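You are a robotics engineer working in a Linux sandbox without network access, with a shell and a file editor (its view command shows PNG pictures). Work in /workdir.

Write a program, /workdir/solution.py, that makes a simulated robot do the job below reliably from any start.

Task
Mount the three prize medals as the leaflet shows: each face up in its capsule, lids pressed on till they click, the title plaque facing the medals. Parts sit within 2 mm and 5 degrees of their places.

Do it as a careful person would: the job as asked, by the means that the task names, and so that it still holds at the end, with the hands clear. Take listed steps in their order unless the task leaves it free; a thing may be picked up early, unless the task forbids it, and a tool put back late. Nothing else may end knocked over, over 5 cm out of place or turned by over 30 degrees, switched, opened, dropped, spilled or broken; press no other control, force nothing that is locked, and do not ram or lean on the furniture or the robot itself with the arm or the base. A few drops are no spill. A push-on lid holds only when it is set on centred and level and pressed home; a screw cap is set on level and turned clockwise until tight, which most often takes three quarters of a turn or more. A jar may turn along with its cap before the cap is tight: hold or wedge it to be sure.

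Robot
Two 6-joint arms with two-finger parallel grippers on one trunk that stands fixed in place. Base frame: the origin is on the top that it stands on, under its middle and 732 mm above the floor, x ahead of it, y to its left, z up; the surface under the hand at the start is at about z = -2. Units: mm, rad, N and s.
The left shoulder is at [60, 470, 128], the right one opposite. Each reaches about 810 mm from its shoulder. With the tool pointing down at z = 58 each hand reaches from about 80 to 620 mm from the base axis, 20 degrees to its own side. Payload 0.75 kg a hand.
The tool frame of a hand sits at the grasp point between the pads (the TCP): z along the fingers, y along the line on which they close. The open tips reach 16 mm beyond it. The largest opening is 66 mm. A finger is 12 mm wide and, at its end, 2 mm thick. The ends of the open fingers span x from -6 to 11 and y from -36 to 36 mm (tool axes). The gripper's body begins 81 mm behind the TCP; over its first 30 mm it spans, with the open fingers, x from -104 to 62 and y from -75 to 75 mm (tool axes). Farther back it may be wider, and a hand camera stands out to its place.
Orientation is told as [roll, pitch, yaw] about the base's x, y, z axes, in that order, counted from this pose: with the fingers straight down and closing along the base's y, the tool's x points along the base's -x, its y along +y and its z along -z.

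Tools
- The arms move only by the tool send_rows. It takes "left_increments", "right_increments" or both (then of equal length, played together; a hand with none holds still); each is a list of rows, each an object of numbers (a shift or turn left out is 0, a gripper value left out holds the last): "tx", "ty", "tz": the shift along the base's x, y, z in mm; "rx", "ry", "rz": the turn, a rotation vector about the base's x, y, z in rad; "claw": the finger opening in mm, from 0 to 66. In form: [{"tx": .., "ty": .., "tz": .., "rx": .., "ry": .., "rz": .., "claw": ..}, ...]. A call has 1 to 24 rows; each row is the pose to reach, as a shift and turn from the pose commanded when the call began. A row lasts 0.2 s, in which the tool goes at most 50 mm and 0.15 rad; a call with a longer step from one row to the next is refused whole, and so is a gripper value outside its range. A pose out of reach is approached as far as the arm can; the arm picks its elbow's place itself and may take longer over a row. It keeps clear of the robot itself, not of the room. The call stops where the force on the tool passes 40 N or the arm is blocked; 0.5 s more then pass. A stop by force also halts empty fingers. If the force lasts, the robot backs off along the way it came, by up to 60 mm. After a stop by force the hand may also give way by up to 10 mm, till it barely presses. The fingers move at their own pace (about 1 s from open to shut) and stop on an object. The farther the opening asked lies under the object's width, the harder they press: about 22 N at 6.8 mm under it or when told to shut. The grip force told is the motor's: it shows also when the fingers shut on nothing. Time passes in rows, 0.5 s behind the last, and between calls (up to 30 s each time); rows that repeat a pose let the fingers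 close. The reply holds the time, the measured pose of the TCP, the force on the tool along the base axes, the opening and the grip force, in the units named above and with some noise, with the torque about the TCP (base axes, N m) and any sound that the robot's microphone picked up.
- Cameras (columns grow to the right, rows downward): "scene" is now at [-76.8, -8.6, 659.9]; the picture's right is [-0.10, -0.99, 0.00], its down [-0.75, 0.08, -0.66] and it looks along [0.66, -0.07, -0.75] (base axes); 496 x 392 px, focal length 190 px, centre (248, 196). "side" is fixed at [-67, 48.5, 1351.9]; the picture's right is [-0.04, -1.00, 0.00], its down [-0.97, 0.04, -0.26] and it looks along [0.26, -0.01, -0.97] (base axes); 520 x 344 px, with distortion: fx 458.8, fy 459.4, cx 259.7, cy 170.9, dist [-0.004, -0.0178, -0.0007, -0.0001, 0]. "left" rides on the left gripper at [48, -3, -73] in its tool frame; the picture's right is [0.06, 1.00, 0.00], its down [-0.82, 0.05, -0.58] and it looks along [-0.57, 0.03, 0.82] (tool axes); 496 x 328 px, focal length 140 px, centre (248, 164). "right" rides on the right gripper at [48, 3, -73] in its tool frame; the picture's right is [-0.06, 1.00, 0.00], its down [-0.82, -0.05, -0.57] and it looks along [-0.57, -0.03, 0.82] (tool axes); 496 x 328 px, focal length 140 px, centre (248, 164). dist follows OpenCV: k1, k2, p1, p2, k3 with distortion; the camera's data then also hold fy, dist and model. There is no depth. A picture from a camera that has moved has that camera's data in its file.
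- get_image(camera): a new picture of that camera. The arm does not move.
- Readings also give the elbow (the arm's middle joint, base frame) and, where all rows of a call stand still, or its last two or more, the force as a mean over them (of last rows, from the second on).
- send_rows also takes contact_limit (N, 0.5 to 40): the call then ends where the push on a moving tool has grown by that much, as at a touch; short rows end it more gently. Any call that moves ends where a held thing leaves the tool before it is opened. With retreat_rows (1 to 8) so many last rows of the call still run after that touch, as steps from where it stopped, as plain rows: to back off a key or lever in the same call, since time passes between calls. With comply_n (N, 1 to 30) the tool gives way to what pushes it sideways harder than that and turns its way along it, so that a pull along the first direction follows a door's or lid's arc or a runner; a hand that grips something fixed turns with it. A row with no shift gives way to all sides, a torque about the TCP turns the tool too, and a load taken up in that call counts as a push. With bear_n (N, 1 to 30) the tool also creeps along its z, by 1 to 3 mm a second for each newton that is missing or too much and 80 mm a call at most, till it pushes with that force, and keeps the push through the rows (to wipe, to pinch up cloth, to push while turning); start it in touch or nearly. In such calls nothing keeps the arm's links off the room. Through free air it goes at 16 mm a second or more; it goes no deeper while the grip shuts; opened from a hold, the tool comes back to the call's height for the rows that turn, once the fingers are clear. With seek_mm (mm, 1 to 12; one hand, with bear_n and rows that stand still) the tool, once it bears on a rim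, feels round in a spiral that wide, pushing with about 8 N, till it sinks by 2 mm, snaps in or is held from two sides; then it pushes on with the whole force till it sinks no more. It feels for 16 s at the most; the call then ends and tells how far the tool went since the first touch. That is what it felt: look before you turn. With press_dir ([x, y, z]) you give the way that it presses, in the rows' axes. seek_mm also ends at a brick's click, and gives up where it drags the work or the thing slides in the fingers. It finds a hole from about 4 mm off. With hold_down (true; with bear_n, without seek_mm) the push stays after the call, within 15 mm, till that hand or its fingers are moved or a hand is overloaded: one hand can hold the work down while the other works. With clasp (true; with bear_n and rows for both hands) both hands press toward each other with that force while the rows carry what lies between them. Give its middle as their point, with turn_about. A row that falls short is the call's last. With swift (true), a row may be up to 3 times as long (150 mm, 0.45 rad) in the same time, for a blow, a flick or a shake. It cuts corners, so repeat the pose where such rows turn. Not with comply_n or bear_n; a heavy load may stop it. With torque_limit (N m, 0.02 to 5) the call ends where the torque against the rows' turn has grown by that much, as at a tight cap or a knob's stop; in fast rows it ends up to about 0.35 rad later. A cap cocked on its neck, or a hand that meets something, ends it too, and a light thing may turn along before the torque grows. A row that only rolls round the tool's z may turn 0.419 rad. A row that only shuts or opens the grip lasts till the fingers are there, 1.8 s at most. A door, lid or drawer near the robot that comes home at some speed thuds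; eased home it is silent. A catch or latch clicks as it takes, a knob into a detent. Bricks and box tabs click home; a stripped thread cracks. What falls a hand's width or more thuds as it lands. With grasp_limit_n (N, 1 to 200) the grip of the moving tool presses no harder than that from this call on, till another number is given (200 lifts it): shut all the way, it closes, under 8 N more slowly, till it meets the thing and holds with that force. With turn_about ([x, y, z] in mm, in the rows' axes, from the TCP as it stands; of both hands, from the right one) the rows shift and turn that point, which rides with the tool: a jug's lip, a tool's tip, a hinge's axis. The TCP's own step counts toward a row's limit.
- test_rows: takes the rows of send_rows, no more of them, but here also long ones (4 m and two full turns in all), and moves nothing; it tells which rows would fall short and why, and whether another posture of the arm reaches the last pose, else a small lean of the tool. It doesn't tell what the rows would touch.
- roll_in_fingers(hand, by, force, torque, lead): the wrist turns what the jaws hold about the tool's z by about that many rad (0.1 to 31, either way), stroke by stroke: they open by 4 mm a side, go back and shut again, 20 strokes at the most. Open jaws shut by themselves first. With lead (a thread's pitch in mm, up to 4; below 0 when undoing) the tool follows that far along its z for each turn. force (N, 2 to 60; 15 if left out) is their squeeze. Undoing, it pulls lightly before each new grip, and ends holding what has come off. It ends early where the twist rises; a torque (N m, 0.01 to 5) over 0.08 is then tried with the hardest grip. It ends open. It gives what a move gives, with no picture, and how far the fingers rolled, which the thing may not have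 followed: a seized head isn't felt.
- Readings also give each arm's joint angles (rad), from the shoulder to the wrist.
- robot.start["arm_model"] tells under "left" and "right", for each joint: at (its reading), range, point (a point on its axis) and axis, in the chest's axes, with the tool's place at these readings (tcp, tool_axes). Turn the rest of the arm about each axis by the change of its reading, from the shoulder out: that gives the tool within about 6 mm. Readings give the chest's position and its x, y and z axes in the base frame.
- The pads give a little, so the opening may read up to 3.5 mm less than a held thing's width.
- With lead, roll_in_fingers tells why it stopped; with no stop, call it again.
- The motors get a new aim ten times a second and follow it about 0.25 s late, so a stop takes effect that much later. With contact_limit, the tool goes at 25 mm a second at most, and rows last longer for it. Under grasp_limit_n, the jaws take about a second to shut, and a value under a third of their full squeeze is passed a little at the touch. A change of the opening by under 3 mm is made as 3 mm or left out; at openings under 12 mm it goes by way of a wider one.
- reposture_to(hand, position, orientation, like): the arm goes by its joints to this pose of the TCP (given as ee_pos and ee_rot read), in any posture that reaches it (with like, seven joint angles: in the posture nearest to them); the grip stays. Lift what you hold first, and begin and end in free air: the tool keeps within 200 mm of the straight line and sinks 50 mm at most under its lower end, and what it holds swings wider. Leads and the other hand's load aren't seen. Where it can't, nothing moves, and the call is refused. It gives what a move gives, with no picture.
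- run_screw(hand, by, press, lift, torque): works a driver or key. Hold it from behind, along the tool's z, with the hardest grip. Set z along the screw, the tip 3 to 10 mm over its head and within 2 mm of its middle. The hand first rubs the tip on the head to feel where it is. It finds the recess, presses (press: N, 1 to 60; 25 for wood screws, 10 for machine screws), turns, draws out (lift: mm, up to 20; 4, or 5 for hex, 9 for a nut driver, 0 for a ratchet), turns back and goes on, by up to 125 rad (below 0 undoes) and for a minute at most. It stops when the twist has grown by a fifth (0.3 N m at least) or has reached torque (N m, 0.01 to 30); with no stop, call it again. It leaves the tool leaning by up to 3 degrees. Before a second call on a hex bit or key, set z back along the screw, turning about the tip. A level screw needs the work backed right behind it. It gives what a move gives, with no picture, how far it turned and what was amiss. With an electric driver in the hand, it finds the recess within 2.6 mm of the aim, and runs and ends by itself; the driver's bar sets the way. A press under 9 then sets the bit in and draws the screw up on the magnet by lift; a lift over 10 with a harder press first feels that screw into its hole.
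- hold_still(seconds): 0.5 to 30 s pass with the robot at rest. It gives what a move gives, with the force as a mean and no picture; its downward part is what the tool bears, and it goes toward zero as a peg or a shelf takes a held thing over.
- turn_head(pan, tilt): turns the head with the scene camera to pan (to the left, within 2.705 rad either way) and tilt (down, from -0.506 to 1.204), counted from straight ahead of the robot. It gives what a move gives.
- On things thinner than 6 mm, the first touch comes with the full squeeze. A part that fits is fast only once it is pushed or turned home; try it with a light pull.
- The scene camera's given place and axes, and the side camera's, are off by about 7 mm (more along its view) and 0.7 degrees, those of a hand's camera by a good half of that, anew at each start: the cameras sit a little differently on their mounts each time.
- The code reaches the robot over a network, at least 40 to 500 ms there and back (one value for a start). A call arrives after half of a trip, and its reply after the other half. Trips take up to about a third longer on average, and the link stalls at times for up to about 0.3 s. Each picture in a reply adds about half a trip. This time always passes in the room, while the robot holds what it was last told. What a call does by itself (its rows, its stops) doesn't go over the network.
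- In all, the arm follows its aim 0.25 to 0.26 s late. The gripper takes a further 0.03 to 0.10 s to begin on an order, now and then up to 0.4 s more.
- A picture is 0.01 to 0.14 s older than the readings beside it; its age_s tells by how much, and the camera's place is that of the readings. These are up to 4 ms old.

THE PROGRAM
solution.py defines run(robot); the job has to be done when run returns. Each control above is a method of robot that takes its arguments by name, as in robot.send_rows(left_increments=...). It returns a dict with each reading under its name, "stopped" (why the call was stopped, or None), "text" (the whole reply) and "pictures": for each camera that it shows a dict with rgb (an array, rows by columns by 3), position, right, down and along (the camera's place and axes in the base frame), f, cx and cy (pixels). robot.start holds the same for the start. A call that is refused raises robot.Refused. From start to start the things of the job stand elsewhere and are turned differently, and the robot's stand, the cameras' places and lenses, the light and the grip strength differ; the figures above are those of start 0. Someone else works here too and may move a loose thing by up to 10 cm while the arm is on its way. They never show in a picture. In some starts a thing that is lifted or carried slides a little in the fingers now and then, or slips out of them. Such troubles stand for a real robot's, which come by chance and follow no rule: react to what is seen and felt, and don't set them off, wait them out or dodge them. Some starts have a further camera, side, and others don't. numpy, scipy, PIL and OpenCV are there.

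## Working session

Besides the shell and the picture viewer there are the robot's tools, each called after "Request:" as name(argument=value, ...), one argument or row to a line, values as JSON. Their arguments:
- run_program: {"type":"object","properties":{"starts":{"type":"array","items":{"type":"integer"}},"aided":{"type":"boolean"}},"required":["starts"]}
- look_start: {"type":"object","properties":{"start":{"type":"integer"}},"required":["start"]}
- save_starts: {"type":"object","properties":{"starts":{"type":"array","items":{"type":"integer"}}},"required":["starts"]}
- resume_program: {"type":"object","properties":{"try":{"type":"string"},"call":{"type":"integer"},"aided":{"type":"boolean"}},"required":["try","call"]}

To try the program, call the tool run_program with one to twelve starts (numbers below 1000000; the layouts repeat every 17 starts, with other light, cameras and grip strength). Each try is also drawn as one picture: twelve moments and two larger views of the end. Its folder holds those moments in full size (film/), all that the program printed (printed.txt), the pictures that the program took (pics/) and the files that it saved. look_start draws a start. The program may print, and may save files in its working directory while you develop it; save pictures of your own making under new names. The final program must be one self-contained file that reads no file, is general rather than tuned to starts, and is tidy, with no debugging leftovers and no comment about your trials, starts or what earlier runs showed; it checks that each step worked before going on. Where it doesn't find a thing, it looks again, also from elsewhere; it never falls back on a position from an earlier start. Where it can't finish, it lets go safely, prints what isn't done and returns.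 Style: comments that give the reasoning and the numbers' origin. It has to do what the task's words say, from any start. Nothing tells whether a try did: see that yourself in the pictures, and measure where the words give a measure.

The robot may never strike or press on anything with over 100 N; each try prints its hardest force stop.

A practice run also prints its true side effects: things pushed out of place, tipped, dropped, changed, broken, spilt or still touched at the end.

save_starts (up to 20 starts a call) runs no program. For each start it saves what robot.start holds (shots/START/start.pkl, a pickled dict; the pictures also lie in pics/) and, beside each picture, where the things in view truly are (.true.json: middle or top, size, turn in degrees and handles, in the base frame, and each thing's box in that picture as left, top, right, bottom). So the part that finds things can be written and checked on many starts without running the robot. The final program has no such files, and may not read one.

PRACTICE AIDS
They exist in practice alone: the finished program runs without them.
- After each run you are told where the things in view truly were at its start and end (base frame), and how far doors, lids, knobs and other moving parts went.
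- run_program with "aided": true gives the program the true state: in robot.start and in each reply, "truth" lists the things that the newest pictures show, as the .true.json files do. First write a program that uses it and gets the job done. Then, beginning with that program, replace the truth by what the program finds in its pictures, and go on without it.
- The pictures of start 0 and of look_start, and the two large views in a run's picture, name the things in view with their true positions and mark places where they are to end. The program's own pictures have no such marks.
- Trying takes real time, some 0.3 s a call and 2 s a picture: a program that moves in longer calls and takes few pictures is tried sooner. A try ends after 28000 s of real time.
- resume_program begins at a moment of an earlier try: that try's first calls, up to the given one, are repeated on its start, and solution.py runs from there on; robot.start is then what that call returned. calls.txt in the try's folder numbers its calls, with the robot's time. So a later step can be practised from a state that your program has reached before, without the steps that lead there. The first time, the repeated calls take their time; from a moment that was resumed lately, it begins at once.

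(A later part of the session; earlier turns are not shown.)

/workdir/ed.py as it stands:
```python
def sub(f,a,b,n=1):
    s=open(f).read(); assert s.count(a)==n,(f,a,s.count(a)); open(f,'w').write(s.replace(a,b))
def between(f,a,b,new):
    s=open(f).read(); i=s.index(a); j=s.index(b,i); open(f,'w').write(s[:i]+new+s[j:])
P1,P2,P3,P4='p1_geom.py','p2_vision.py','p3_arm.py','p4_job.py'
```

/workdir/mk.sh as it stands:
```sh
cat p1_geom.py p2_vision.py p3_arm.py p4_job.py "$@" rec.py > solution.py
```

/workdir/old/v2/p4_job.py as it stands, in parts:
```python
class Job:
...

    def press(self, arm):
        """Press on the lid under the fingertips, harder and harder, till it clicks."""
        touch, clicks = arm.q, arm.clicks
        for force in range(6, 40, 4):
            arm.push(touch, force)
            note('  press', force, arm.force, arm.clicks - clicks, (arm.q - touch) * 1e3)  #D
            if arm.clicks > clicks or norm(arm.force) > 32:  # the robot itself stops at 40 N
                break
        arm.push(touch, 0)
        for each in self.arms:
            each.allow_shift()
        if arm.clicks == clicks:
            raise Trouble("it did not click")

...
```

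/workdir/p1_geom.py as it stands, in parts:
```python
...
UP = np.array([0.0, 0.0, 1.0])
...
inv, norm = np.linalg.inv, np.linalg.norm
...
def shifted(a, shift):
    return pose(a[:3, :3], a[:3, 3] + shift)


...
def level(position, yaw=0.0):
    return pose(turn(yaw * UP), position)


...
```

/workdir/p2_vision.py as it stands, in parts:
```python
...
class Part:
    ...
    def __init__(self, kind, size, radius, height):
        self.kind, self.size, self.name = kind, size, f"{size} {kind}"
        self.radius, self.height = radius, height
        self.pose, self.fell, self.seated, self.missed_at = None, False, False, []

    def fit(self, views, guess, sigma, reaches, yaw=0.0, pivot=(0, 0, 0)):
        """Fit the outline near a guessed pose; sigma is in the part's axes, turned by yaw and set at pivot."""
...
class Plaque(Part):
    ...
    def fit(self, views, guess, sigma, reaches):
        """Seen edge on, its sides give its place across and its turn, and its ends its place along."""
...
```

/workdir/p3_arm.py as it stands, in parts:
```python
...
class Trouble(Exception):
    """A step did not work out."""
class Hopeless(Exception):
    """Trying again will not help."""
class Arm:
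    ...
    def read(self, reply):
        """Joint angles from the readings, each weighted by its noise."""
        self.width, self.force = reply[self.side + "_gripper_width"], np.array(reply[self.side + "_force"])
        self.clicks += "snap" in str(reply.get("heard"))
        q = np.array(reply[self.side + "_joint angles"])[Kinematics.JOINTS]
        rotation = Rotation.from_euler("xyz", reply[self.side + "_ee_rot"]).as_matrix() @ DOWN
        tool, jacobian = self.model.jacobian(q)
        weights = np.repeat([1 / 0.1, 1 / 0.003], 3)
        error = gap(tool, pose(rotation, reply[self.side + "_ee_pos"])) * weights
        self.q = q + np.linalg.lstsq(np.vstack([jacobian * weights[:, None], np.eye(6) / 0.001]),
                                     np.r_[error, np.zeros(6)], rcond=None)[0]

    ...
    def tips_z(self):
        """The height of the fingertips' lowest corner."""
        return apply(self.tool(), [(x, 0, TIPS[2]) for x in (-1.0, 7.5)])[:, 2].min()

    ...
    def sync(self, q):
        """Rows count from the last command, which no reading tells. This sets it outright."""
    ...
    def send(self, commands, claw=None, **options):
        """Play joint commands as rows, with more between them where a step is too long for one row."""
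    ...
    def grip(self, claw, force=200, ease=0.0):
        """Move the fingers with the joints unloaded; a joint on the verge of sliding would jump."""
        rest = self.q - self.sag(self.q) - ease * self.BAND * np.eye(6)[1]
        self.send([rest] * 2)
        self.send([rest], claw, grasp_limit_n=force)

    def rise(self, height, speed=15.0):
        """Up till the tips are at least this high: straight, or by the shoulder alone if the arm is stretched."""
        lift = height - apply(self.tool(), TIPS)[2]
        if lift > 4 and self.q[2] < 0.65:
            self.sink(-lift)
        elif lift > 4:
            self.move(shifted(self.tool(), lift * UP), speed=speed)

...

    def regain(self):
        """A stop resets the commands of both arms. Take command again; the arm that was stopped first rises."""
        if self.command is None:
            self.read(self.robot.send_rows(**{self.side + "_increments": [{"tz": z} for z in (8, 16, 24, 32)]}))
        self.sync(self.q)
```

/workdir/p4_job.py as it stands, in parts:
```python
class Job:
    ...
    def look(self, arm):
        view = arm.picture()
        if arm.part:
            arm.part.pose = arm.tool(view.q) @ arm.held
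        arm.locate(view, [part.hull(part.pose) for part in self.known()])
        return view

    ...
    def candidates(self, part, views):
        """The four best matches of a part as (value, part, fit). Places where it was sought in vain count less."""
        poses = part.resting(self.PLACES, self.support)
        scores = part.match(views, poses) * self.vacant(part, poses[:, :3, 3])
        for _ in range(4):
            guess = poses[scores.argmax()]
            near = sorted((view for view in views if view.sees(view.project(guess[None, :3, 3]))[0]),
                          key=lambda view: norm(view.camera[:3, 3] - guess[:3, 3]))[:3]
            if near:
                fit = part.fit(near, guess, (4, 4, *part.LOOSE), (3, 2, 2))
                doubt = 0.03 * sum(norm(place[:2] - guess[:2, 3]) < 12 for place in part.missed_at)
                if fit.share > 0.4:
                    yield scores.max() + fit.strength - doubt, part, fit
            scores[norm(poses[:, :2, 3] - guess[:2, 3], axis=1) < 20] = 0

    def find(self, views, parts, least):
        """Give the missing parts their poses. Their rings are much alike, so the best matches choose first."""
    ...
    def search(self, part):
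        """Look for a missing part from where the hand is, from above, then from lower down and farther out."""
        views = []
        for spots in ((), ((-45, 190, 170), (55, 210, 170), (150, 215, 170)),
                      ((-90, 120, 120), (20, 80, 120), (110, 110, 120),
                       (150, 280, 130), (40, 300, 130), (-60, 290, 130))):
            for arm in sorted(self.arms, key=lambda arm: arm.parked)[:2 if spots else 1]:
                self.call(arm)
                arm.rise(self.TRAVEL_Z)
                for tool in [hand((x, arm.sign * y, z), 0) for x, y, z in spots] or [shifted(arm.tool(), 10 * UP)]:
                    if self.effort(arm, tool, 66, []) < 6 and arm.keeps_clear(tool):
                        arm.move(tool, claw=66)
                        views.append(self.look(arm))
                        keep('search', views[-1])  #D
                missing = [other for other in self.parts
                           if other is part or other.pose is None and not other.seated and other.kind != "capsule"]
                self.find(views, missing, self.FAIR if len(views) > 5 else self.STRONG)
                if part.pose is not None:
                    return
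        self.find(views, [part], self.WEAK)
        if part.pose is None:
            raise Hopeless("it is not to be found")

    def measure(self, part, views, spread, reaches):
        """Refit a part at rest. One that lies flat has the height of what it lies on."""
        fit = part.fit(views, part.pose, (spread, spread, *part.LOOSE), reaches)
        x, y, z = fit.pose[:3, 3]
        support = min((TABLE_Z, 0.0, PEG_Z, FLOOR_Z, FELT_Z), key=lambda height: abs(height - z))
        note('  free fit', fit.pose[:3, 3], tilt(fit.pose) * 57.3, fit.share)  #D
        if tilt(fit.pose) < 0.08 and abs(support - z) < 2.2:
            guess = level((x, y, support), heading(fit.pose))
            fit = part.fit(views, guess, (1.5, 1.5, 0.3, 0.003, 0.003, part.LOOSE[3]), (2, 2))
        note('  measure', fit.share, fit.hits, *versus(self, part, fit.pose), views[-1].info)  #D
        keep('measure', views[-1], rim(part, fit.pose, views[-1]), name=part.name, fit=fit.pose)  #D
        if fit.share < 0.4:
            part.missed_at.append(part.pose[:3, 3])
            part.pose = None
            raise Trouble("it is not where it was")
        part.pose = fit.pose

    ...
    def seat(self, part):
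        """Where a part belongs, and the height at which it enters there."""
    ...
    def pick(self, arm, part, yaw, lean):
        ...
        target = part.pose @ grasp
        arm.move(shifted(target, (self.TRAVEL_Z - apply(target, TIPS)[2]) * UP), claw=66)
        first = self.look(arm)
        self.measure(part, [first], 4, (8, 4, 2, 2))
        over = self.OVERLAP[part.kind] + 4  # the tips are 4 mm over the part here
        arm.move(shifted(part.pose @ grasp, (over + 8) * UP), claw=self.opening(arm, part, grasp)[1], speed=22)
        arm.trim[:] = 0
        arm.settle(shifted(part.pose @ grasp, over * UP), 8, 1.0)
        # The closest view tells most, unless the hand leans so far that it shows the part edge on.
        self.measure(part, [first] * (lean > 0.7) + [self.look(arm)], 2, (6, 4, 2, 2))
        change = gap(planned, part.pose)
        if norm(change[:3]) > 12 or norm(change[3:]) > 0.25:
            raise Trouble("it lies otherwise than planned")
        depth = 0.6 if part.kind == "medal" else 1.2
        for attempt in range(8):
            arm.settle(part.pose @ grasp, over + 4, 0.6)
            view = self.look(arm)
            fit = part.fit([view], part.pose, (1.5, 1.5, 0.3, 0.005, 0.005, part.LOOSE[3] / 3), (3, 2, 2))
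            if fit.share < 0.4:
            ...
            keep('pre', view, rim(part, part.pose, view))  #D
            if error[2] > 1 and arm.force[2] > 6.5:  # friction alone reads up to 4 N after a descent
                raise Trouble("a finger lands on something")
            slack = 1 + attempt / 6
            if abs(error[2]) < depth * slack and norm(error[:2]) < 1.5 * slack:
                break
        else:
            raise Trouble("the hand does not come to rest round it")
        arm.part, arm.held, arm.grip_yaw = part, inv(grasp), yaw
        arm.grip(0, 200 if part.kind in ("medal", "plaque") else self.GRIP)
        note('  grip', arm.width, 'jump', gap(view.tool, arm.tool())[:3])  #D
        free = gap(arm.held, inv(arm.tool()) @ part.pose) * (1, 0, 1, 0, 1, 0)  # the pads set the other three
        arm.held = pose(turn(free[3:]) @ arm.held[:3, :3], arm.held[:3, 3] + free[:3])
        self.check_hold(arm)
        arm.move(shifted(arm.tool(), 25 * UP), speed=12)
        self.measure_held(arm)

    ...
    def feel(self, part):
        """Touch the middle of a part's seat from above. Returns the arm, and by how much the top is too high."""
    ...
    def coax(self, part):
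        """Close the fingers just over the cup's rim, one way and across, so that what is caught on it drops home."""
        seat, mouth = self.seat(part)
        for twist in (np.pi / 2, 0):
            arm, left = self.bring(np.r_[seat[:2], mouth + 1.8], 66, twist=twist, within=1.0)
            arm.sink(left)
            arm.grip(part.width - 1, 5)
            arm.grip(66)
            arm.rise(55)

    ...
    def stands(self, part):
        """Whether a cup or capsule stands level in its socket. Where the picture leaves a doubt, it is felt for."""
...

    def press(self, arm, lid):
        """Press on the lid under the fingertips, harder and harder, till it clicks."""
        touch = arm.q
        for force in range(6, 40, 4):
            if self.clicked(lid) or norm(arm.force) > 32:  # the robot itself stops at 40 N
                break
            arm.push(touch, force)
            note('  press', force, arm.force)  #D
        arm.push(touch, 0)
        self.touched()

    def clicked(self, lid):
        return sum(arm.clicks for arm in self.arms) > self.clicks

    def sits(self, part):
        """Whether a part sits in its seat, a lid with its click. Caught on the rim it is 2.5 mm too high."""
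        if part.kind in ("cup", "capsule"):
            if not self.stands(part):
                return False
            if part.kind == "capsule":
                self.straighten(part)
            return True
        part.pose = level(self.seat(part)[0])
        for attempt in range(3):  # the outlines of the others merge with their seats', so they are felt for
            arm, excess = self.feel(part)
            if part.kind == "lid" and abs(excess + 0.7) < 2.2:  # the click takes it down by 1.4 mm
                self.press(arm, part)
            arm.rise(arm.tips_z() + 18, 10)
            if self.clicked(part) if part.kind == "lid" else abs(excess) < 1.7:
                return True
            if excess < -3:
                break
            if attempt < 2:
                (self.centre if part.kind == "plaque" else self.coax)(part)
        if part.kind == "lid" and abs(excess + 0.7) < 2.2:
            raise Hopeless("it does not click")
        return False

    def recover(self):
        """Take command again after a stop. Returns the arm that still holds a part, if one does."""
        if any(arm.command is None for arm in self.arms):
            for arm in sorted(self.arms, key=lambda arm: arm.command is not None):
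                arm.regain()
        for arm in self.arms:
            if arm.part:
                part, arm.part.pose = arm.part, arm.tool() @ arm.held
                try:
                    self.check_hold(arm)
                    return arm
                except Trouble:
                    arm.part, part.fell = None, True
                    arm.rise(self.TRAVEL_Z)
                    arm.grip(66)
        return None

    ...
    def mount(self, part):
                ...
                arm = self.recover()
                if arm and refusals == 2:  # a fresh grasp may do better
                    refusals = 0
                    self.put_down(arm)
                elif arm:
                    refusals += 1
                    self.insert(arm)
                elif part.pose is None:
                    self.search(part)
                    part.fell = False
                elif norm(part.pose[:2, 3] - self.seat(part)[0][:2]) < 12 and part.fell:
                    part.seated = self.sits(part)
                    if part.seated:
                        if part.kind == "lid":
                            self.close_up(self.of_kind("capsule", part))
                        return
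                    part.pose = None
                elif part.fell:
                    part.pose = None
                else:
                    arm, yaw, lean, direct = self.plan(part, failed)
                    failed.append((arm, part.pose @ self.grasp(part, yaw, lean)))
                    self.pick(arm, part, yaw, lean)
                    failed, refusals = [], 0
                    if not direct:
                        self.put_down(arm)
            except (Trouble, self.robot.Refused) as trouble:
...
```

```bash
cd /workdir && cat > st.py <<'E'
import glob,re,sys,numpy as np
def nums(s): return [float(x) for x in re.findall(r'-?\d+\.?\d*',s)]
for f in sorted(sum([glob.glob('runs/%s_*/notes.txt'%r) for r in sys.argv[2:]],[])):
    L=open(f).read().split('\n'); cur=None
    for l in L:
        if 'PLAN' in l: w=l.split(); cur=dict(name=w[2]+' '+w[3],lean=w[9],direct=w[-1],arm=w[5][0])
        elif cur is None: continue
        elif ' measure ' in l: m=re.findall(r' t(\d+\.?\d*)',l); cur['t']=m
        elif ' held ' in l: cur['ht']=re.findall(r' t(\d+\.?\d*)',l)
        elif ' hover ' in l:
            b=re.findall(r'\[([^\]]*)\]',l); cur['hv']=np.array(nums(b[3]))-nums(b[2]) if len(b)>4 else None
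        elif ' bite ' in l: cur['b']=np.array(nums(re.findall(r'\[([^\]]*)\]',l)[0]))
        elif ' slid ' in l:
            b=[np.array(nums(x)) for x in re.findall(r'\[([^\]]*)\]',l)]; u=b[1]/np.linalg.norm(b[1]); cur['s']='%.1f'%((b[0]-cur['b'])@u); cur['bz']=cur['b'][2]; cur['F']='%.0f'%(b[2]@u)
        elif ' sunk ' in l and sys.argv[1] in cur['name']:
            b=re.findall(r'\[([^\]]*)\]',l); t=re.findall(r' t(\d+\.?\d*)',l)
            print(f.split('/')[1][9:],cur['name'][0],cur['arm'],cur['lean'],'pick',*cur['t'],'held',*cur['ht'],'bz',cur.get('bz'),'sl',cur.get('s'),cur.get('F'),'z',nums(b[2])[2],nums(b[3])[2],'t',t[-1],'Fz',nums(b[1])[2])
E
python3 st.py lid 022 023
```

```text
11 l r 0.00 pick 16.6 17 held 5.0 5 bz -4.0 sl 1.6 -10 z 27.1 26.9 t 0 Fz 6.3
11 s r 0.12 pick 0.2 0 held 6.4 7 bz -3.4 sl 1.2 -11 z 27.6 26.9 t 1 Fz 5.0
11 m r 0.00 pick 0.0 0 held 5.5 5 bz -3.7 sl 1.6 -2 z 27.6 26.9 t 0 Fz 7.3
12 l r 0.00 pick 0.0 0 held 4.7 5 bz -2.9 sl 2.0 -2 z 27.4 26.9 t 0 Fz 8.6
12 s r 0.00 pick 0.1 0 held 6.4 6 bz -2.8 sl 0.6 -9 z 29.5 30.9 t 5 Fz 7.5
12 m r 0.00 pick 0.1 0 held 5.4 5 bz -3.1 sl 0.9 -4 z 26.5 29.9 t 11 Fz 8.4
13 l r 0.12 pick 0.1 0 held 5.2 5 bz -3.9 sl 2.3 -5 z 27.4 26.9 t 0 Fz 4.7
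13 s l 0.00 pick 0.0 0 held 6.6 6 bz -2.9 sl 1.5 -0 z 27.7 26.9 t 0 Fz 8.9
13 m r 0.00 pick 0.0 0 held 5.6 6 bz -3.7 sl 1.9 -4 z 27.2 26.9 t 0 Fz 7.0
14 l r 0.00 pick 0.0 0 held 4.9 5 bz -3.5 sl 2.1 -3 z 26.1 26.9 t 0 Fz 6.1
14 s r 0.00 pick 0.0 0 held 6.2 6 bz -2.0 sl 2.5 1 z 27.4 26.9 t 0 Fz 6.2
14 m r 0.00 pick 0.0 0 held 5.5 5 bz -3.0 sl 3.0 1 z 26.3 28.9 t 10 Fz 8.0
16 l r 0.12 pick 0.1 0 held 5.0 5 bz -5.3 sl 1.6 -5 z 27.3 27.9 t 1 Fz 4.4
16 s l 0.00 pick 0.1 0 held 6.7 7 bz -3.1 sl 0.6 -4 z 26.8 27.9 t 1 Fz 5.5
16 m r 0.00 pick 0.0 0 held 5.6 6 bz -2.3 sl 1.0 -3 z 26.2 27.9 t 2 Fz 6.4
6 l r 0.00 pick 0.1 0 held 5.2 5 bz -1.8 sl 2.5 -4 z 27.7 27.9 t 0 Fz 3.5
6 s r 0.25 pick 0.1 0 held 6.2 6 bz -3.5 sl 2.1 -0 z 27.6 27.9 t 1 Fz 4.1
6 m r 0.00 pick 0.0 0 held 5.5 5 bz -2.4 sl 1.9 1 z 27.4 27.9 t 0 Fz 6.6
100 l r -0.25 pick 12.0 14 held 5.2 7 bz -3.3 sl 1.5 -4 z 27.6 26.9 t 1 Fz 7.4
100 s r 0.00 pick 0.0 0 held 6.5 7 bz -3.6 sl 1.5 -2 z 27.5 27.9 t 0 Fz 6.4
100 m r 0.00 pick 0.0 0 held 5.5 5 bz -3.9 sl 0.9 -3 z 25.4 29.9 t 8 Fz 7.2
101 l r 0.12 pick 0.1 0 held 4.8 5 bz -3.8 sl 2.4 -9 z 29.6 29.9 t 8 Fz 5.2
101 l r 0.12 pick 0.1 0 held 4.7 7 bz -2.5 sl 4.2 1 z 30.4 29.9 t 8 Fz 4.3
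101 l r 0.12 pick 0.1 0 held 4.7 7 bz -4.1 sl 3.0 -5 z 29.2 30.9 t 9 Fz 6.0
101 s l 0.00 pick 0.1 0 held 6.7 7 bz -2.9 sl 1.1 -3 z 27.5 27.9 t 0 Fz 6.2
101 m r 0.00 pick 0.1 0 held 5.3 6 bz -3.6 sl 0.6 -9 z 26.4 27.9 t 0 Fz 5.6
102 l r 0.00 pick 15.5 16 held 5.0 5 bz -3.6 sl 1.6 -1 z 25.9 27.9 t 0 Fz 4.7
102 s r 0.12 pick 0.1 0 held 6.5 7 bz -2.1 sl 2.5 -2 z 28.0 27.9 t 0 Fz 4.3
102 m r 0.12 pick 26.9 27 held 5.6 6 bz -3.9 sl 2.5 -1 z 27.0 27.9 t 0 Fz 6.4
103 l r -0.25 pick 17.8 22 held 5.0 8 bz -3.3 sl -0.3 -7 z 27.0 30.9 t 9 Fz 7.7
103 s r 0.00 pick 0.0 0 held 6.2 7 bz -4.7 sl 1.3 -9 z 27.7 27.9 t 0 Fz 6.3
103 m r 0.12 pick 29.1 29 held 5.6 6 bz -2.8 sl 1.4 -1 z 28.7 29.9 t 9 Fz 10.6
104 l r 0.00 pick 25.6 26 held 4.8 5 bz -3.5 sl 2.1 -3 z 27.5 26.9 t 0 Fz 6.5
104 s r 0.12 pick 0.1 0 held 6.4 7 bz -3.9 sl 1.4 -4 z 28.1 26.9 t 0 Fz 4.4
104 m r 0.00 pick 26.9 27 held 5.5 7 bz -3.4 sl 1.0 -2 z 27.8 26.9 t 1 Fz 6.0
105 l r 0.00 pick 16.4 16 held 5.1 5 bz -3.5 sl 2.2 -2 z 27.2 27.9 t 0 Fz 4.5
105 s r 0.12 pick 0.0 0 held 6.7 7 bz -4.0 sl 1.5 -6 z 27.9 27.9 t 2 Fz 5.1
105 m r 0.00 pick 26.7 26 held 5.6 6 bz -3.2 sl 0.8 -7 z 28.3 29.9 t 9 Fz 8.9
106 l r 0.00 pick 0.0 0 held 5.0 5 bz -2.5 sl 0.4 -6 z 28.8 30.9 t 4 Fz 6.6
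106 s r 0.12 pick 0.0 0 held 6.5 7 bz -3.6 sl 2.5 -1 z 27.4 26.9 t 1 Fz 5.3
106 m r 0.00 pick 20.3 20 held 5.1 5 bz -1.5 sl 1.4 -2 z 27.5 26.9 t 0 Fz 7.1
107 l r 0.00 pick 0.0 0 held 4.6 5 bz -2.9 sl 0.8 -2 z 27.5 26.9 t 1 Fz 7.3
107 s r 0.00 pick 0.0 0 held 6.4 7 bz -2.3 sl 0.1 -3 z 27.4 26.9 t 0 Fz 5.6
107 m r 0.00 pick 0.0 0 held 5.4 5 bz -2.5 sl 0.6 -4 z 26.1 29.9 t 11 Fz 8.2
108 l r 0.00 pick 0.1 0 held 5.1 5 bz -3.6 sl 1.5 1 z 27.1 27.9 t 0 Fz 5.5
108 s r 0.25 pick 0.1 0 held 6.4 7 bz -3.1 sl 1.6 -3 z 27.9 27.9 t 1 Fz 4.8
108 m r 0.00 pick 0.0 0 held 5.7 6 bz -3.6 sl 0.5 -3 z 27.5 27.9 t 0 Fz 8.7
109 l r 0.12 pick 0.0 0 held 4.7 5 bz -4.0 sl 1.9 -6 z 27.7 27.9 t 0 Fz 5.3
109 s l 0.00 pick 0.0 0 held 6.4 7 bz -3.6 sl 2.1 1 z 27.5 26.9 t 0 Fz 10.2
109 m r 0.00 pick 0.1 0 held 5.6 6 bz -3.4 sl 3.0 1 z 27.5 27.9 t 3 Fz 7.0
110 l r 0.00 pick 16.5 16 held 5.0 5 bz -4.9 sl 1.7 -3 z 26.7 26.9 t 0 Fz 5.5
110 s r 0.12 pick 0.1 0 held 6.4 6 bz -3.0 sl 0.8 -9 z 27.9 27.9 t 1 Fz 3.2
110 m r 0.00 pick 0.0 0 held 5.5 5 bz -4.6 sl 1.1 -5 z 25.0 27.9 t 1 Fz 5.0
111 l r 0.00 pick 17.1 18 held 4.8 5 bz -1.5 sl 2.1 -0 z 27.2 26.9 t 0 Fz 7.9
111 s r 0.00 pick 0.0 0 held 6.2 7 bz -3.0 sl 3.1 -3 z 27.5 26.9 t 1 Fz 5.5
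111 m r 0.00 pick 0.0 0 held 5.4 5 bz -2.2 sl 2.2 0 z 27.0 26.9 t 0 Fz 9.2
```

```bash
cd /workdir && for s in 022_start12 022_start14 023_start100 023_start101 023_start103 023_start105 023_start106 023_start107; do echo $s; awk '/PLAN/{p=($4=="lid")} p' runs/$s/notes.txt | grep -E -B3 -A3 "sunk.*t([4-9]|1[0-9])$" | grep -vE "press|!!" | sed -E "s/\[\(.*//; s/ +/ /g; s/\[ /[/g" | cut -c1-120; done
```

```text
022_start12
294 hover [-0.6 0.2] 3.98 [0.1 0.2 -0.2] at [-11.5 76.4 39.5] t6.6 TRUE [-10.9 76.2 38.9] t7 
295 bite [-0.6 -0.8 -2.8] F [-2.1 -6. 3.1]
296 slid [-0.5 -0.2 -3.5] of [0.6 2.5 0. ] F [-2.6 -9.1 3.5]
298 sunk [-0.6 0.5 1.8] tips 32.40 F [-1. -5.4 7.5] at [-11.3 77.4 29.5] t6.3 TRUE [-11. 77.2 30.9] t5
307 touch -0.51 F [-0.6 -3.4 6. ] at [-10.7 76.9 27.7] t0.0 TRUE [-10. 75.8 26.9] t0
--
330 hover [-0.1 -0.4] 2.85 [-0.1 -0.1 0.3] at [-10.7 -79.7 38.3] t5.6 TRUE [-10.7 -79.4 37.9] t5 
331 bite [-0.6 -0.8 -3.1] F [0.7 0.5 3.2]
332 slid [-0.5 0.1 -3.8] of [0.9 2.4 0. ] F [-1.1 -3.4 3.6]
334 sunk [-0.8 -0.8 -1.2] tips 29.18 F [-0.3 -2.7 8.4] at [-11.1 -79.5 26.5] t4.6 TRUE [-10.8 -79.5 29.9] t11
343 touch -0.91 F [0.1 -1. 9.5] at [-10.3 -78.7 27.7] t0.0 TRUE [-11. -78.8 26.9] t0
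022_start14
329 hover [0.6 -0.5] 2.59 [0.2 -0.1 0.1] at [-9.7 -80. 38.1] t5.8 TRUE [-9.8 -80.6 36.9] t6 
330 bite [0. -1.3 -3. ] F [0.6 -0.1 3.9]
331 slid [-0. 1.9 -3.8] of [0.8 2.5 0. ] F [-0.3 0.9 3.2]
333 sunk [-0.7 -0.7 -1.4] tips 30.11 F [-1.4 -3.6 8. ] at [-10.8 -79.6 26.3] t4.9 TRUE [-9.9 -79.7 28.9] t10
342 touch -1.72 F [-1.6 -3.6 8.9] at [-10.1 -78.8 27.7] t0.0 TRUE [-10.1 -79.1 25.9] t0
347 verify 0.95 [-0.3 0.2 -0.8] at [-10.7 0.2 15.2] t1.5 TRUE [-10.7 -0.3 15.9] t0 
023_start100
376 hover [0.2 -0.2] 3.21 [0. 0. -0.1] at [-10.3 -79.8 38.7] t5.6 TRUE [-11. -78.6 38.9] t6 
377 bite [-1.1 -1.1 -3.9] F [-1.3 -2.4 1.8]
378 slid [-0.6 -0.3 -4.8] of [0.9 2.4 0. ] F [-0.2 -3. 2.6]
380 sunk [-0.9 -0.3 -2.3] tips 29.39 F [-1. -2.7 7.2] at [-11.2 -79.4 25.4] t4.5 TRUE [-12.1 -77.8 29.9] t8
389 touch -1.15 F [-0.6 -2.1 11.3] at [-10.3 -79.1 27.7] t0.0 TRUE [-10.3 -76.9 26.9] t1
023_start101
263 hover [0.7 0.1] 4.03 [0.3 0. -0.1] at [-9.9 -1.3 39.5] t5.2 TRUE [-9.1 -1.3 39.9] t6 
264 bite [-1.3 -2.5 -3.8] F [-2.8 -8.6 0.6]
265 slid [-0.6 -0.2 -4. ] of [1.2 2.3 0. ] F [-1.9 -9.6 2.2]
267 sunk [-0.5 1.1 1.9] tips 31.69 F [-1.9 -8.1 5.2] at [-10.8 0.4 29.6] t4.9 TRUE [-10. -0.2 29.9] t8
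270 held [2.6 0. 18. ] d [-0.4 -0.9 -0.2] True at [-12.1 -0.3 45.9] t4.7 TRUE [-12.1 -0.9 45.9] t7 
273 hover [0.9 -1.1] 1.87 [-0.2 0. -0.3] at [-10.4 -2.5 37.4] t4.8 TRUE [-10.3 -3.2 36.9] t7 
275 hover [-0.2 -0.4] 1.67 [0.1 -0. 0. ] at [-11.5 -1.8 37.2] t5.0 TRUE [-11.2 -2. 36.9] t8 
276 bite [-2. -1.7 -2.5] F [-0.1 -3.3 1.7]
277 slid [-0.5 2.3 -2.5] of [1.2 2.3 0. ] F [0.1 1.1 1. ]
279 sunk [-0.8 1.1 2.7] tips 31.81 F [-1.4 -8.3 4.3] at [-11.1 0.4 30.4] t5.1 TRUE [-11. -0. 29.9] t8
282 held [2.4 0.2 17.7] d [-0.2 -0.4 -0.1] True at [-11.3 -1.2 45.1] t4.7 TRUE [-11.2 -2.1 44.9] t7 
285 hover [1.1 -0.9] 3.11 [0.1 0. -0.3] at [-9.1 -2.7 38.6] t5.1 TRUE [-8.3 -3.4 37.9] t7 
287 hover [0.9 1.1] 2.83 [0. -0.2 0.2] at [-9.2 -0.7 38.3] t5.1 TRUE [-9.1 -1.3 37.9] t7 
289 hover [-0.1 0.4] 3.71 [-0.1 0.2 -0. ] at [-10.2 -1.3 39.2] t4.8 TRUE [-9.2 -2.3 38.9] t7 
290 bite [-1.1 -2.3 -4.1] F [-1.6 -7.4 2.4]
291 slid [-0.1 0.6 -4.4] of [1.2 2.3 0. ] F [-1.3 -4.8 2.3]
293 sunk [-0.5 0.7 1.5] tips 30.47 F [-3. -7.1 6. ] at [-10.8 0. 29.2] t4.6 TRUE [-10. -0.2 30.9] t9
304 touch -0.78 F [-2. -7.8 6.8] at [-10.3 -0.7 27.7] t0.0 TRUE [-10. 0.5 27.9] t0
023_start103
277 hover [0.2 -0.3] 3.90 [0.1 0.1 0.1] at [-9.9 -1.2 39.4] t5.0 TRUE [-9.8 -1.7 38.9] t8 
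278 bite [-0.1 -1.1 -3.3] F [-0.1 -0.3 1.7]
279 slid [-0.5 -1.3 -3.7] of [1. 2.4 0. ] F [-2.4 -6.2 1.6]
281 sunk [-0.6 -0.6 -0.7] tips 29.40 F [-3.1 -6.2 7.7] at [-10.4 -1. 27. ] t3.9 TRUE [-9.8 -2.8 30.9] t9
290 touch 3.58 F [-0.1 -2.1 10.2] at [-9.9 -0.4 27.7] t0.0 TRUE [-9.9 -2. 29.9] t8
298 TROUBLE large lid Trouble('the arm stopped: stopped in row 1 (right hand): the held thing left the tool; the command
--
411 hover [-0.6 -0.2] 3.43 [-0.1 -0.1 0. ] at [-11.3 -79. 38.9] t5.6 TRUE [-11.1 -78.7 38.9] t6 
412 bite [-1.7 -0.8 -2.8] F [0.4 -1.1 5.1]
413 slid [-1.4 0.6 -2.9] of [1.2 2.3 0. ] F [-0.7 -1.2 3. ]
415 sunk [-0.6 -0.3 1. ] tips 32.60 F [-1.3 -5. 10.6] at [-11. -78.6 28.7] t5.1 TRUE [-10.1 -78.8 29.9] t9
424 touch -1.84 F [-0.8 -2.8 9.1] at [-10.4 -78.3 27.7] t0.0 TRUE [-10.3 -79.1 26.9] t0
429 verify 0.97 [0.1 0. 0. ] at [-10.3 76. 16. ] t2.5 TRUE [-10.5 75.6 15.9] t0 
023_start105
351 hover [-0.5 -0.6] 2.65 [0.1 -0. -0.1] at [-11. -78.8 38.1] t5.8 TRUE [-11.6 -77.7 37.9] t6 
352 bite [-1. -1.4 -3.2] F [0.5 -0.4 2.9]
353 slid [-0.9 -0.5 -3.8] of [1.2 2.3 0. ] F [-2.9 -6.5 1.3]
355 sunk [-0.6 -0.3 0.6] tips 31.05 F [0. -2.7 8.9] at [-10.7 -77.8 28.3] t5.4 TRUE [-11.5 -76.7 29.9] t9
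364 touch -0.48 F [-0.5 -3.5 8. ] at [-10.1 -77.5 27.7] t0.0 TRUE [-10.6 -76.1 27.9] t1
023_start106
272 hover [-0.2 -0. ] 2.24 [-0. -0.1 0.1] at [-11.3 -0.6 37.7] t4.9 TRUE [-11.2 -0.3 37.9] t5 
273 bite [-0.8 0.3 -2.5] F [0.1 -0.1 3.3]
274 slid [-0.6 0.6 -3.1] of [1. 2.4 0. ] F [-1.2 -5.7 2.8]
276 sunk [-0.2 0.3 1.1] tips 31.89 F [-3. -7. 6.6] at [-10.9 0.6 28.8] t4.6 TRUE [-11.2 0.6 30.9] t4
285 touch -0.71 F [-2.5 -5.9 6.9] at [-10.7 0.3 27.7] t0.0 TRUE [-10.3 0.3 26.9] t0
023_start107
337 hover [0.5 -0.3] 1.77 [-0.1 0.1 -0.3] at [-10.9 -80.3 37.3] t5.5 TRUE [-10.6 -80.3 36.9] t6 
338 bite [0.4 -0.9 -2.5] F [1.3 0.1 2.1]
339 slid [-0. 0.1 -3.7] of [1.5 2.1 0. ] F [-2.4 -2.8 2.9]
341 sunk [-0.1 0.4 -1.6] tips 29.01 F [-2.1 -4. 8.2] at [-10.9 -78.7 26.1] t4.4 TRUE [-10.7 -78.4 29.9] t11
350 touch 3.25 F [-3.1 -4.5 16.6] at [-10.8 -79.2 27.7] t0.0 TRUE [-9.9 -78.7 28.9] t9
376 touch -0.99 F [-1.7 -3.9 11. ] at [-10.8 -79.2 27.7] t0.0 TRUE [-9.9 -77.7 25.9] t1
```

```bash
cd /workdir && cat > e.py <<'E'
from ed import *
sub(P3,'''        self.width, self.force = reply[self.side + "_gripper_width"], np.array(reply[self.side + "_force"])
''','''        self.width, self.squeeze = reply[self.side + "_gripper_width"], reply[self.side + "_finger_force"]
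        self.force = np.array(reply[self.side + "_force"])
''')
between(P3,'''    def regain(self):''','''        self.sync(self.q)''','''    def regain(self):
        """A stop resets the commands of both arms. Take command again.

        The arm that was stopped first rises, and before that lets go of what it is not meant to lift.
        """
        if self.command is None:
            rows = [{"claw": 66}] * (not self.part and self.squeeze > 2 and self.width > 20)
            rows += [{"tz": z} for z in (8, 16, 24, 32)]
            self.read(self.robot.send_rows(**{self.side + "_increments": rows}))
''')
sub(P4,'''            arm.grip(part.width - 1, 5)
            arm.grip(66)
''','''            arm.grip(part.width - 1, 5)
            arm.send([arm.command], 66, grasp_limit_n=200)
''')
sub(P4,'''            if fit.share < 0.4:
                raise Trouble("it does not show between the fingers")
            part.pose = fit.pose
''','''            if fit.share > 0.4:
                part.pose = fit.pose
            elif not grazing:
                raise Trouble("it does not show between the fingers")
''')
sub(P4,'''        # The closest view tells most, unless the hand leans so far that it shows the part edge on.
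        self.measure(part, [first] * (lean > 0.7) + [self.look(arm)], 2, (6, 4, 2, 2))
''','''        grazing = lean > 0.7  # the closest view tells most, unless the hand leans so far that it shows the part edge on
        self.measure(part, [first] * grazing + [self.look(arm)], 2, (6, 4, 2, 2))
''')
sub(P4,'''                if part.pose is not None:
                    return
        self.find(views, [part], self.WEAK)
''','''                if part.pose is not None:
                    return
        if part.handled and part.kind != "cup":  # in its own seat it hardly shows, so that is felt for once more
            part.pose, part.fell, part.handled = level(self.seat(part)[0]), True, False
            return
        self.find(views, [part], self.WEAK)
''')
sub(P4,'''        views = []
        for spots in ((), ((-45''','''        views, part.fell = [], False
        for spots in ((), ((-45''')
sub(P4,'''                    self.search(part)
                    part.fell = False
''','''                    self.search(part)
''')
sub(P4,'''        arm.part, arm.held, arm.grip_yaw = part, inv(grasp), yaw
''','''        arm.part, arm.held, arm.grip_yaw, part.handled = part, inv(grasp), yaw, True
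''')
sub(P2,'''        self.pose, self.fell, self.seated, self.missed_at = None, False, False, []
''','''        self.pose, self.missed_at = None, []
        self.handled = self.fell = self.seated = False  # fell: it has left the fingers and was not seen since
''')
sub(P4,'''            if not self.stands(part):
                return False
            if part.kind == "capsule":''','''            if not self.stands(part):
                part.pose = None
                return False
            if part.kind == "capsule":''')
sub(P4,'''        for attempt in range(3):  # the outlines of the others merge with their seats', so they are felt for
''','''        for attempt in range(4):  # the outlines of the others merge with their seats', so they are felt for
            if attempt:
                (self.centre if part.kind == "plaque" else self.coax)(part)
''')
sub(P4,'''            if excess < -3:
                break
            if attempt < 2:
                (self.centre if part.kind == "plaque" else self.coax)(part)
        if part.kind == "lid" and abs(excess + 0.7) < 2.2:
            raise Hopeless("it does not click")
        return False
''','''            if excess < -3:
                part.pose = None
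                return False
        if excess < 1.5:
            raise Hopeless("it does not go home")
        part.pose, part.fell = shifted(part.pose, excess * UP), False  # it is stuck there, and is taken up anew
        return False
''')
sub(P4,'''                        return
                    part.pose = None
                elif part.fell:''','''                        return
                elif part.fell:''')
E
python3 e.py && grep -h "touch" runs/02[0-3]*/notes.txt | awk '$3<-2 || $3>1' | cut -c1-150
```

```text
198   touch -4.89 F [0.5 1.  2.7] at [-10.3 -77.5  27.7] t0.0 TRUE [ 11.8 -43.9  27.9] t18 y-1
111   touch 3.11 F [-2.6  4.7 12.5] at [-10.1  75.9  16. ] t0.0 TRUE [-11.2  76.8  18.9] t9
290   touch 3.58 F [-0.1 -2.1 10.2] at [-9.9 -0.4 27.7] t0.0 TRUE [-9.9 -2.  29.9] t8
306   touch -5.17 F [-0.7 -3.6  3.2] at [-9.9 -0.4 27.7] t0.0 TRUE [-10.   -1.   29.9] t6
169   touch -5.08 F [0.  1.1 2.8] at [-10.9  76.5  27.7] t0.0 TRUE [20.4 59.  21.9] t0 y11
350   touch 3.25 F [-3.1 -4.5 16.6] at [-10.8 -79.2  27.7] t0.0 TRUE [ -9.9 -78.7  28.9] t9
```

```bash
cd /workdir && for k in medal lid plaque; do echo $k; cat runs/02[1-3]*/notes.txt | awk -v k=$k '/PLAN/{p=($4==k)} p && /touch/{print $3}' | sort -n | tr '\n' ' '; echo; done; grep -h -E "TROUBLE" runs/0{19,20,21,22,23}*/notes.txt | grep -E "left the tool|not in the fingers" | cut -c1-110 | sed "s/Trouble('the arm stopped: stopped in//"
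```

```text
medal
-5.08 -4.89 -1.17 -1.14 -1.04 -1.02 -0.99 -0.97 -0.94 -0.92 -0.90 -0.89 -0.88 -0.86 -0.85 -0.80 -0.80 -0.80 -0.76 -0.75 -0.75 -0.74 -0.73 -0.73 -0.72 -0.70 -0.64 -0.63 -0.61 -0.58 -0.55 -0.55 -0.54 -0.54 -0.54 -0.53 -0.51 -0.51 -0.49 -0.48 -0.48 -0.44 -0.41 -0.37 -0.35 -0.32 -0.32 -0.31 -0.28 -0.25 -0.20 -0.19 -0.17 -0.15 -0.15 -0.14 -0.12 -0.11 -0.08 -0.02 -0.01 -0.01 -0.01 -0.01 0.09 0.10 0.13 0.17 0.38 0.38 
lid
-5.17 -1.84 -1.72 -1.15 -1.05 -0.99 -0.98 -0.91 -0.84 -0.79 -0.78 -0.78 -0.77 -0.77 -0.77 -0.77 -0.76 -0.76 -0.74 -0.72 -0.71 -0.69 -0.67 -0.66 -0.66 -0.60 -0.59 -0.59 -0.57 -0.53 -0.52 -0.51 -0.50 -0.48 -0.48 -0.48 -0.48 -0.47 -0.45 -0.45 -0.45 -0.44 -0.44 -0.41 -0.38 -0.37 -0.36 -0.36 -0.35 -0.29 -0.28 -0.27 -0.25 -0.24 -0.24 -0.18 -0.16 -0.15 -0.14 -0.14 -0.12 -0.08 -0.07 -0.04 -0.03 -0.03 0.02 0.07 0.09 0.11 0.13 0.40 0.41 3.25 3.58 
plaque
-0.91 -0.79 -0.67 -0.64 -0.61 -0.55 -0.52 -0.35 -0.30 -0.28 -0.28 -0.26 -0.24 -0.24 -0.23 -0.16 -0.15 -0.13 -0.11 -0.08 -0.02 0.03 0.28 0.49 0.51 0.55 0.68 0.91 
178 TROUBLE small medal  row 2 (left hand): the held thing left the tool; 
470 TROUBLE title plaque Trouble('it is not in the fingers')
494 TROUBLE title plaque Trouble('it is not in the fingers')
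520 TROUBLE title plaque Trouble('it is not in the fingers')
188 TROUBLE small medal  row 3 (left hand): the held thing left the tool; 
387 TROUBLE title plaque  row 5 (left hand): the held thing left the tool;
506 TROUBLE title plaque Trouble('it is not in the fingers')
238 TROUBLE large medal Trouble('it is not in the fingers')
258 TROUBLE large medal Trouble('it is not in the fingers')
272 TROUBLE large medal Trouble('it is not in the fingers')
298 TROUBLE large medal Trouble('it is not in the fingers')
314 TROUBLE large medal Trouble('it is not in the fingers')
331 TROUBLE large medal Trouble('it is not in the fingers')
135 TROUBLE large medal  row 5 (right hand): the held thing left the tool;
189 TROUBLE small medal  row 5 (left hand): the held thing left the tool; 
257 TROUBLE medium medal  row 5 (left hand): the held thing left the tool;
233 TROUBLE medium medal  row 3 (left hand): the held thing left the tool;
340 TROUBLE medium lid Trouble('it is not in the fingers')
463 TROUBLE medium capsule Trouble('it is not in the fingers')
481 TROUBLE medium capsule Trouble('it is not in the fingers')
495 TROUBLE medium capsule Trouble('it is not in the fingers')
513 TROUBLE medium capsule Trouble('it is not in the fingers')
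583 TROUBLE medium capsule Trouble('it is not in the fingers')
597 TROUBLE medium capsule Trouble('it is not in the fingers')
127 TROUBLE large medal  row 5 (right hand): the held thing left the tool;
188 TROUBLE medium medal  row 15 (left hand): the held thing left the tool
233 TROUBLE medium medal  row 3 (right hand): the held thing left the tool
117 TROUBLE large medal  row 15 (right hand): the held thing left the tool
298 TROUBLE large lid  row 1 (right hand): the held thing left the tool; t
480 TROUBLE title plaque  row 5 (left hand): the held thing left the tool;
159 TROUBLE small medal  row 12 (left hand): the held thing left the tool;
37 TROUBLE large cup  row 15 (left hand): the held thing left the tool; th
36 TROUBLE large cup  row 5 (left hand): the held thing left the tool; the
272 TROUBLE medium medal  row 3 (right hand): the held thing left the tool
```

```bash
cd /workdir && cat > e.py <<'E'
from ed import *
between(P4,'''        part.pose = level(self.seat(part)[0])
        for attempt in range(4):''','''    def recover(self):''','''        part.pose = level(self.seat(part)[0])
        for attempt in range(4):  # the outlines of the others merge with their seats', so they are felt for
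            if attempt:
                (self.centre if part.kind == "plaque" else self.coax)(part)
            arm, excess = self.feel(part)
            home = -3 < excess < 1.7
            if home and part.kind == "lid":
                self.press(arm)
            arm.rise(arm.tips_z() + 18, 10)
            if self.clicked() if part.kind == "lid" else home:
                return True
            if excess <= -3:
                part.pose = None
                return False
        if home:
            raise Hopeless("it does not click")
        part.pose, part.fell = shifted(part.pose, excess * UP), False  # it is stuck there, and is taken up anew
        return False

''')
sub(P4,'''a lid with its click. Caught on the rim it is 2.5 mm too high."""''','''a lid with its click.

        Seated it feels within 1 mm of its height, caught on the rim 3 mm too high, and an empty seat 5 mm too low.
        """''')
sub(P4,'def press(self, arm, lid):','def press(self, arm):')
sub(P4,'self.clicked(lid) or','self.clicked() or')
sub(P4,'def clicked(self, lid):','def clicked(self):')
E
python3 e.py && ./mk.sh && python3 -c "import solution"
```

```text
(no output)
```

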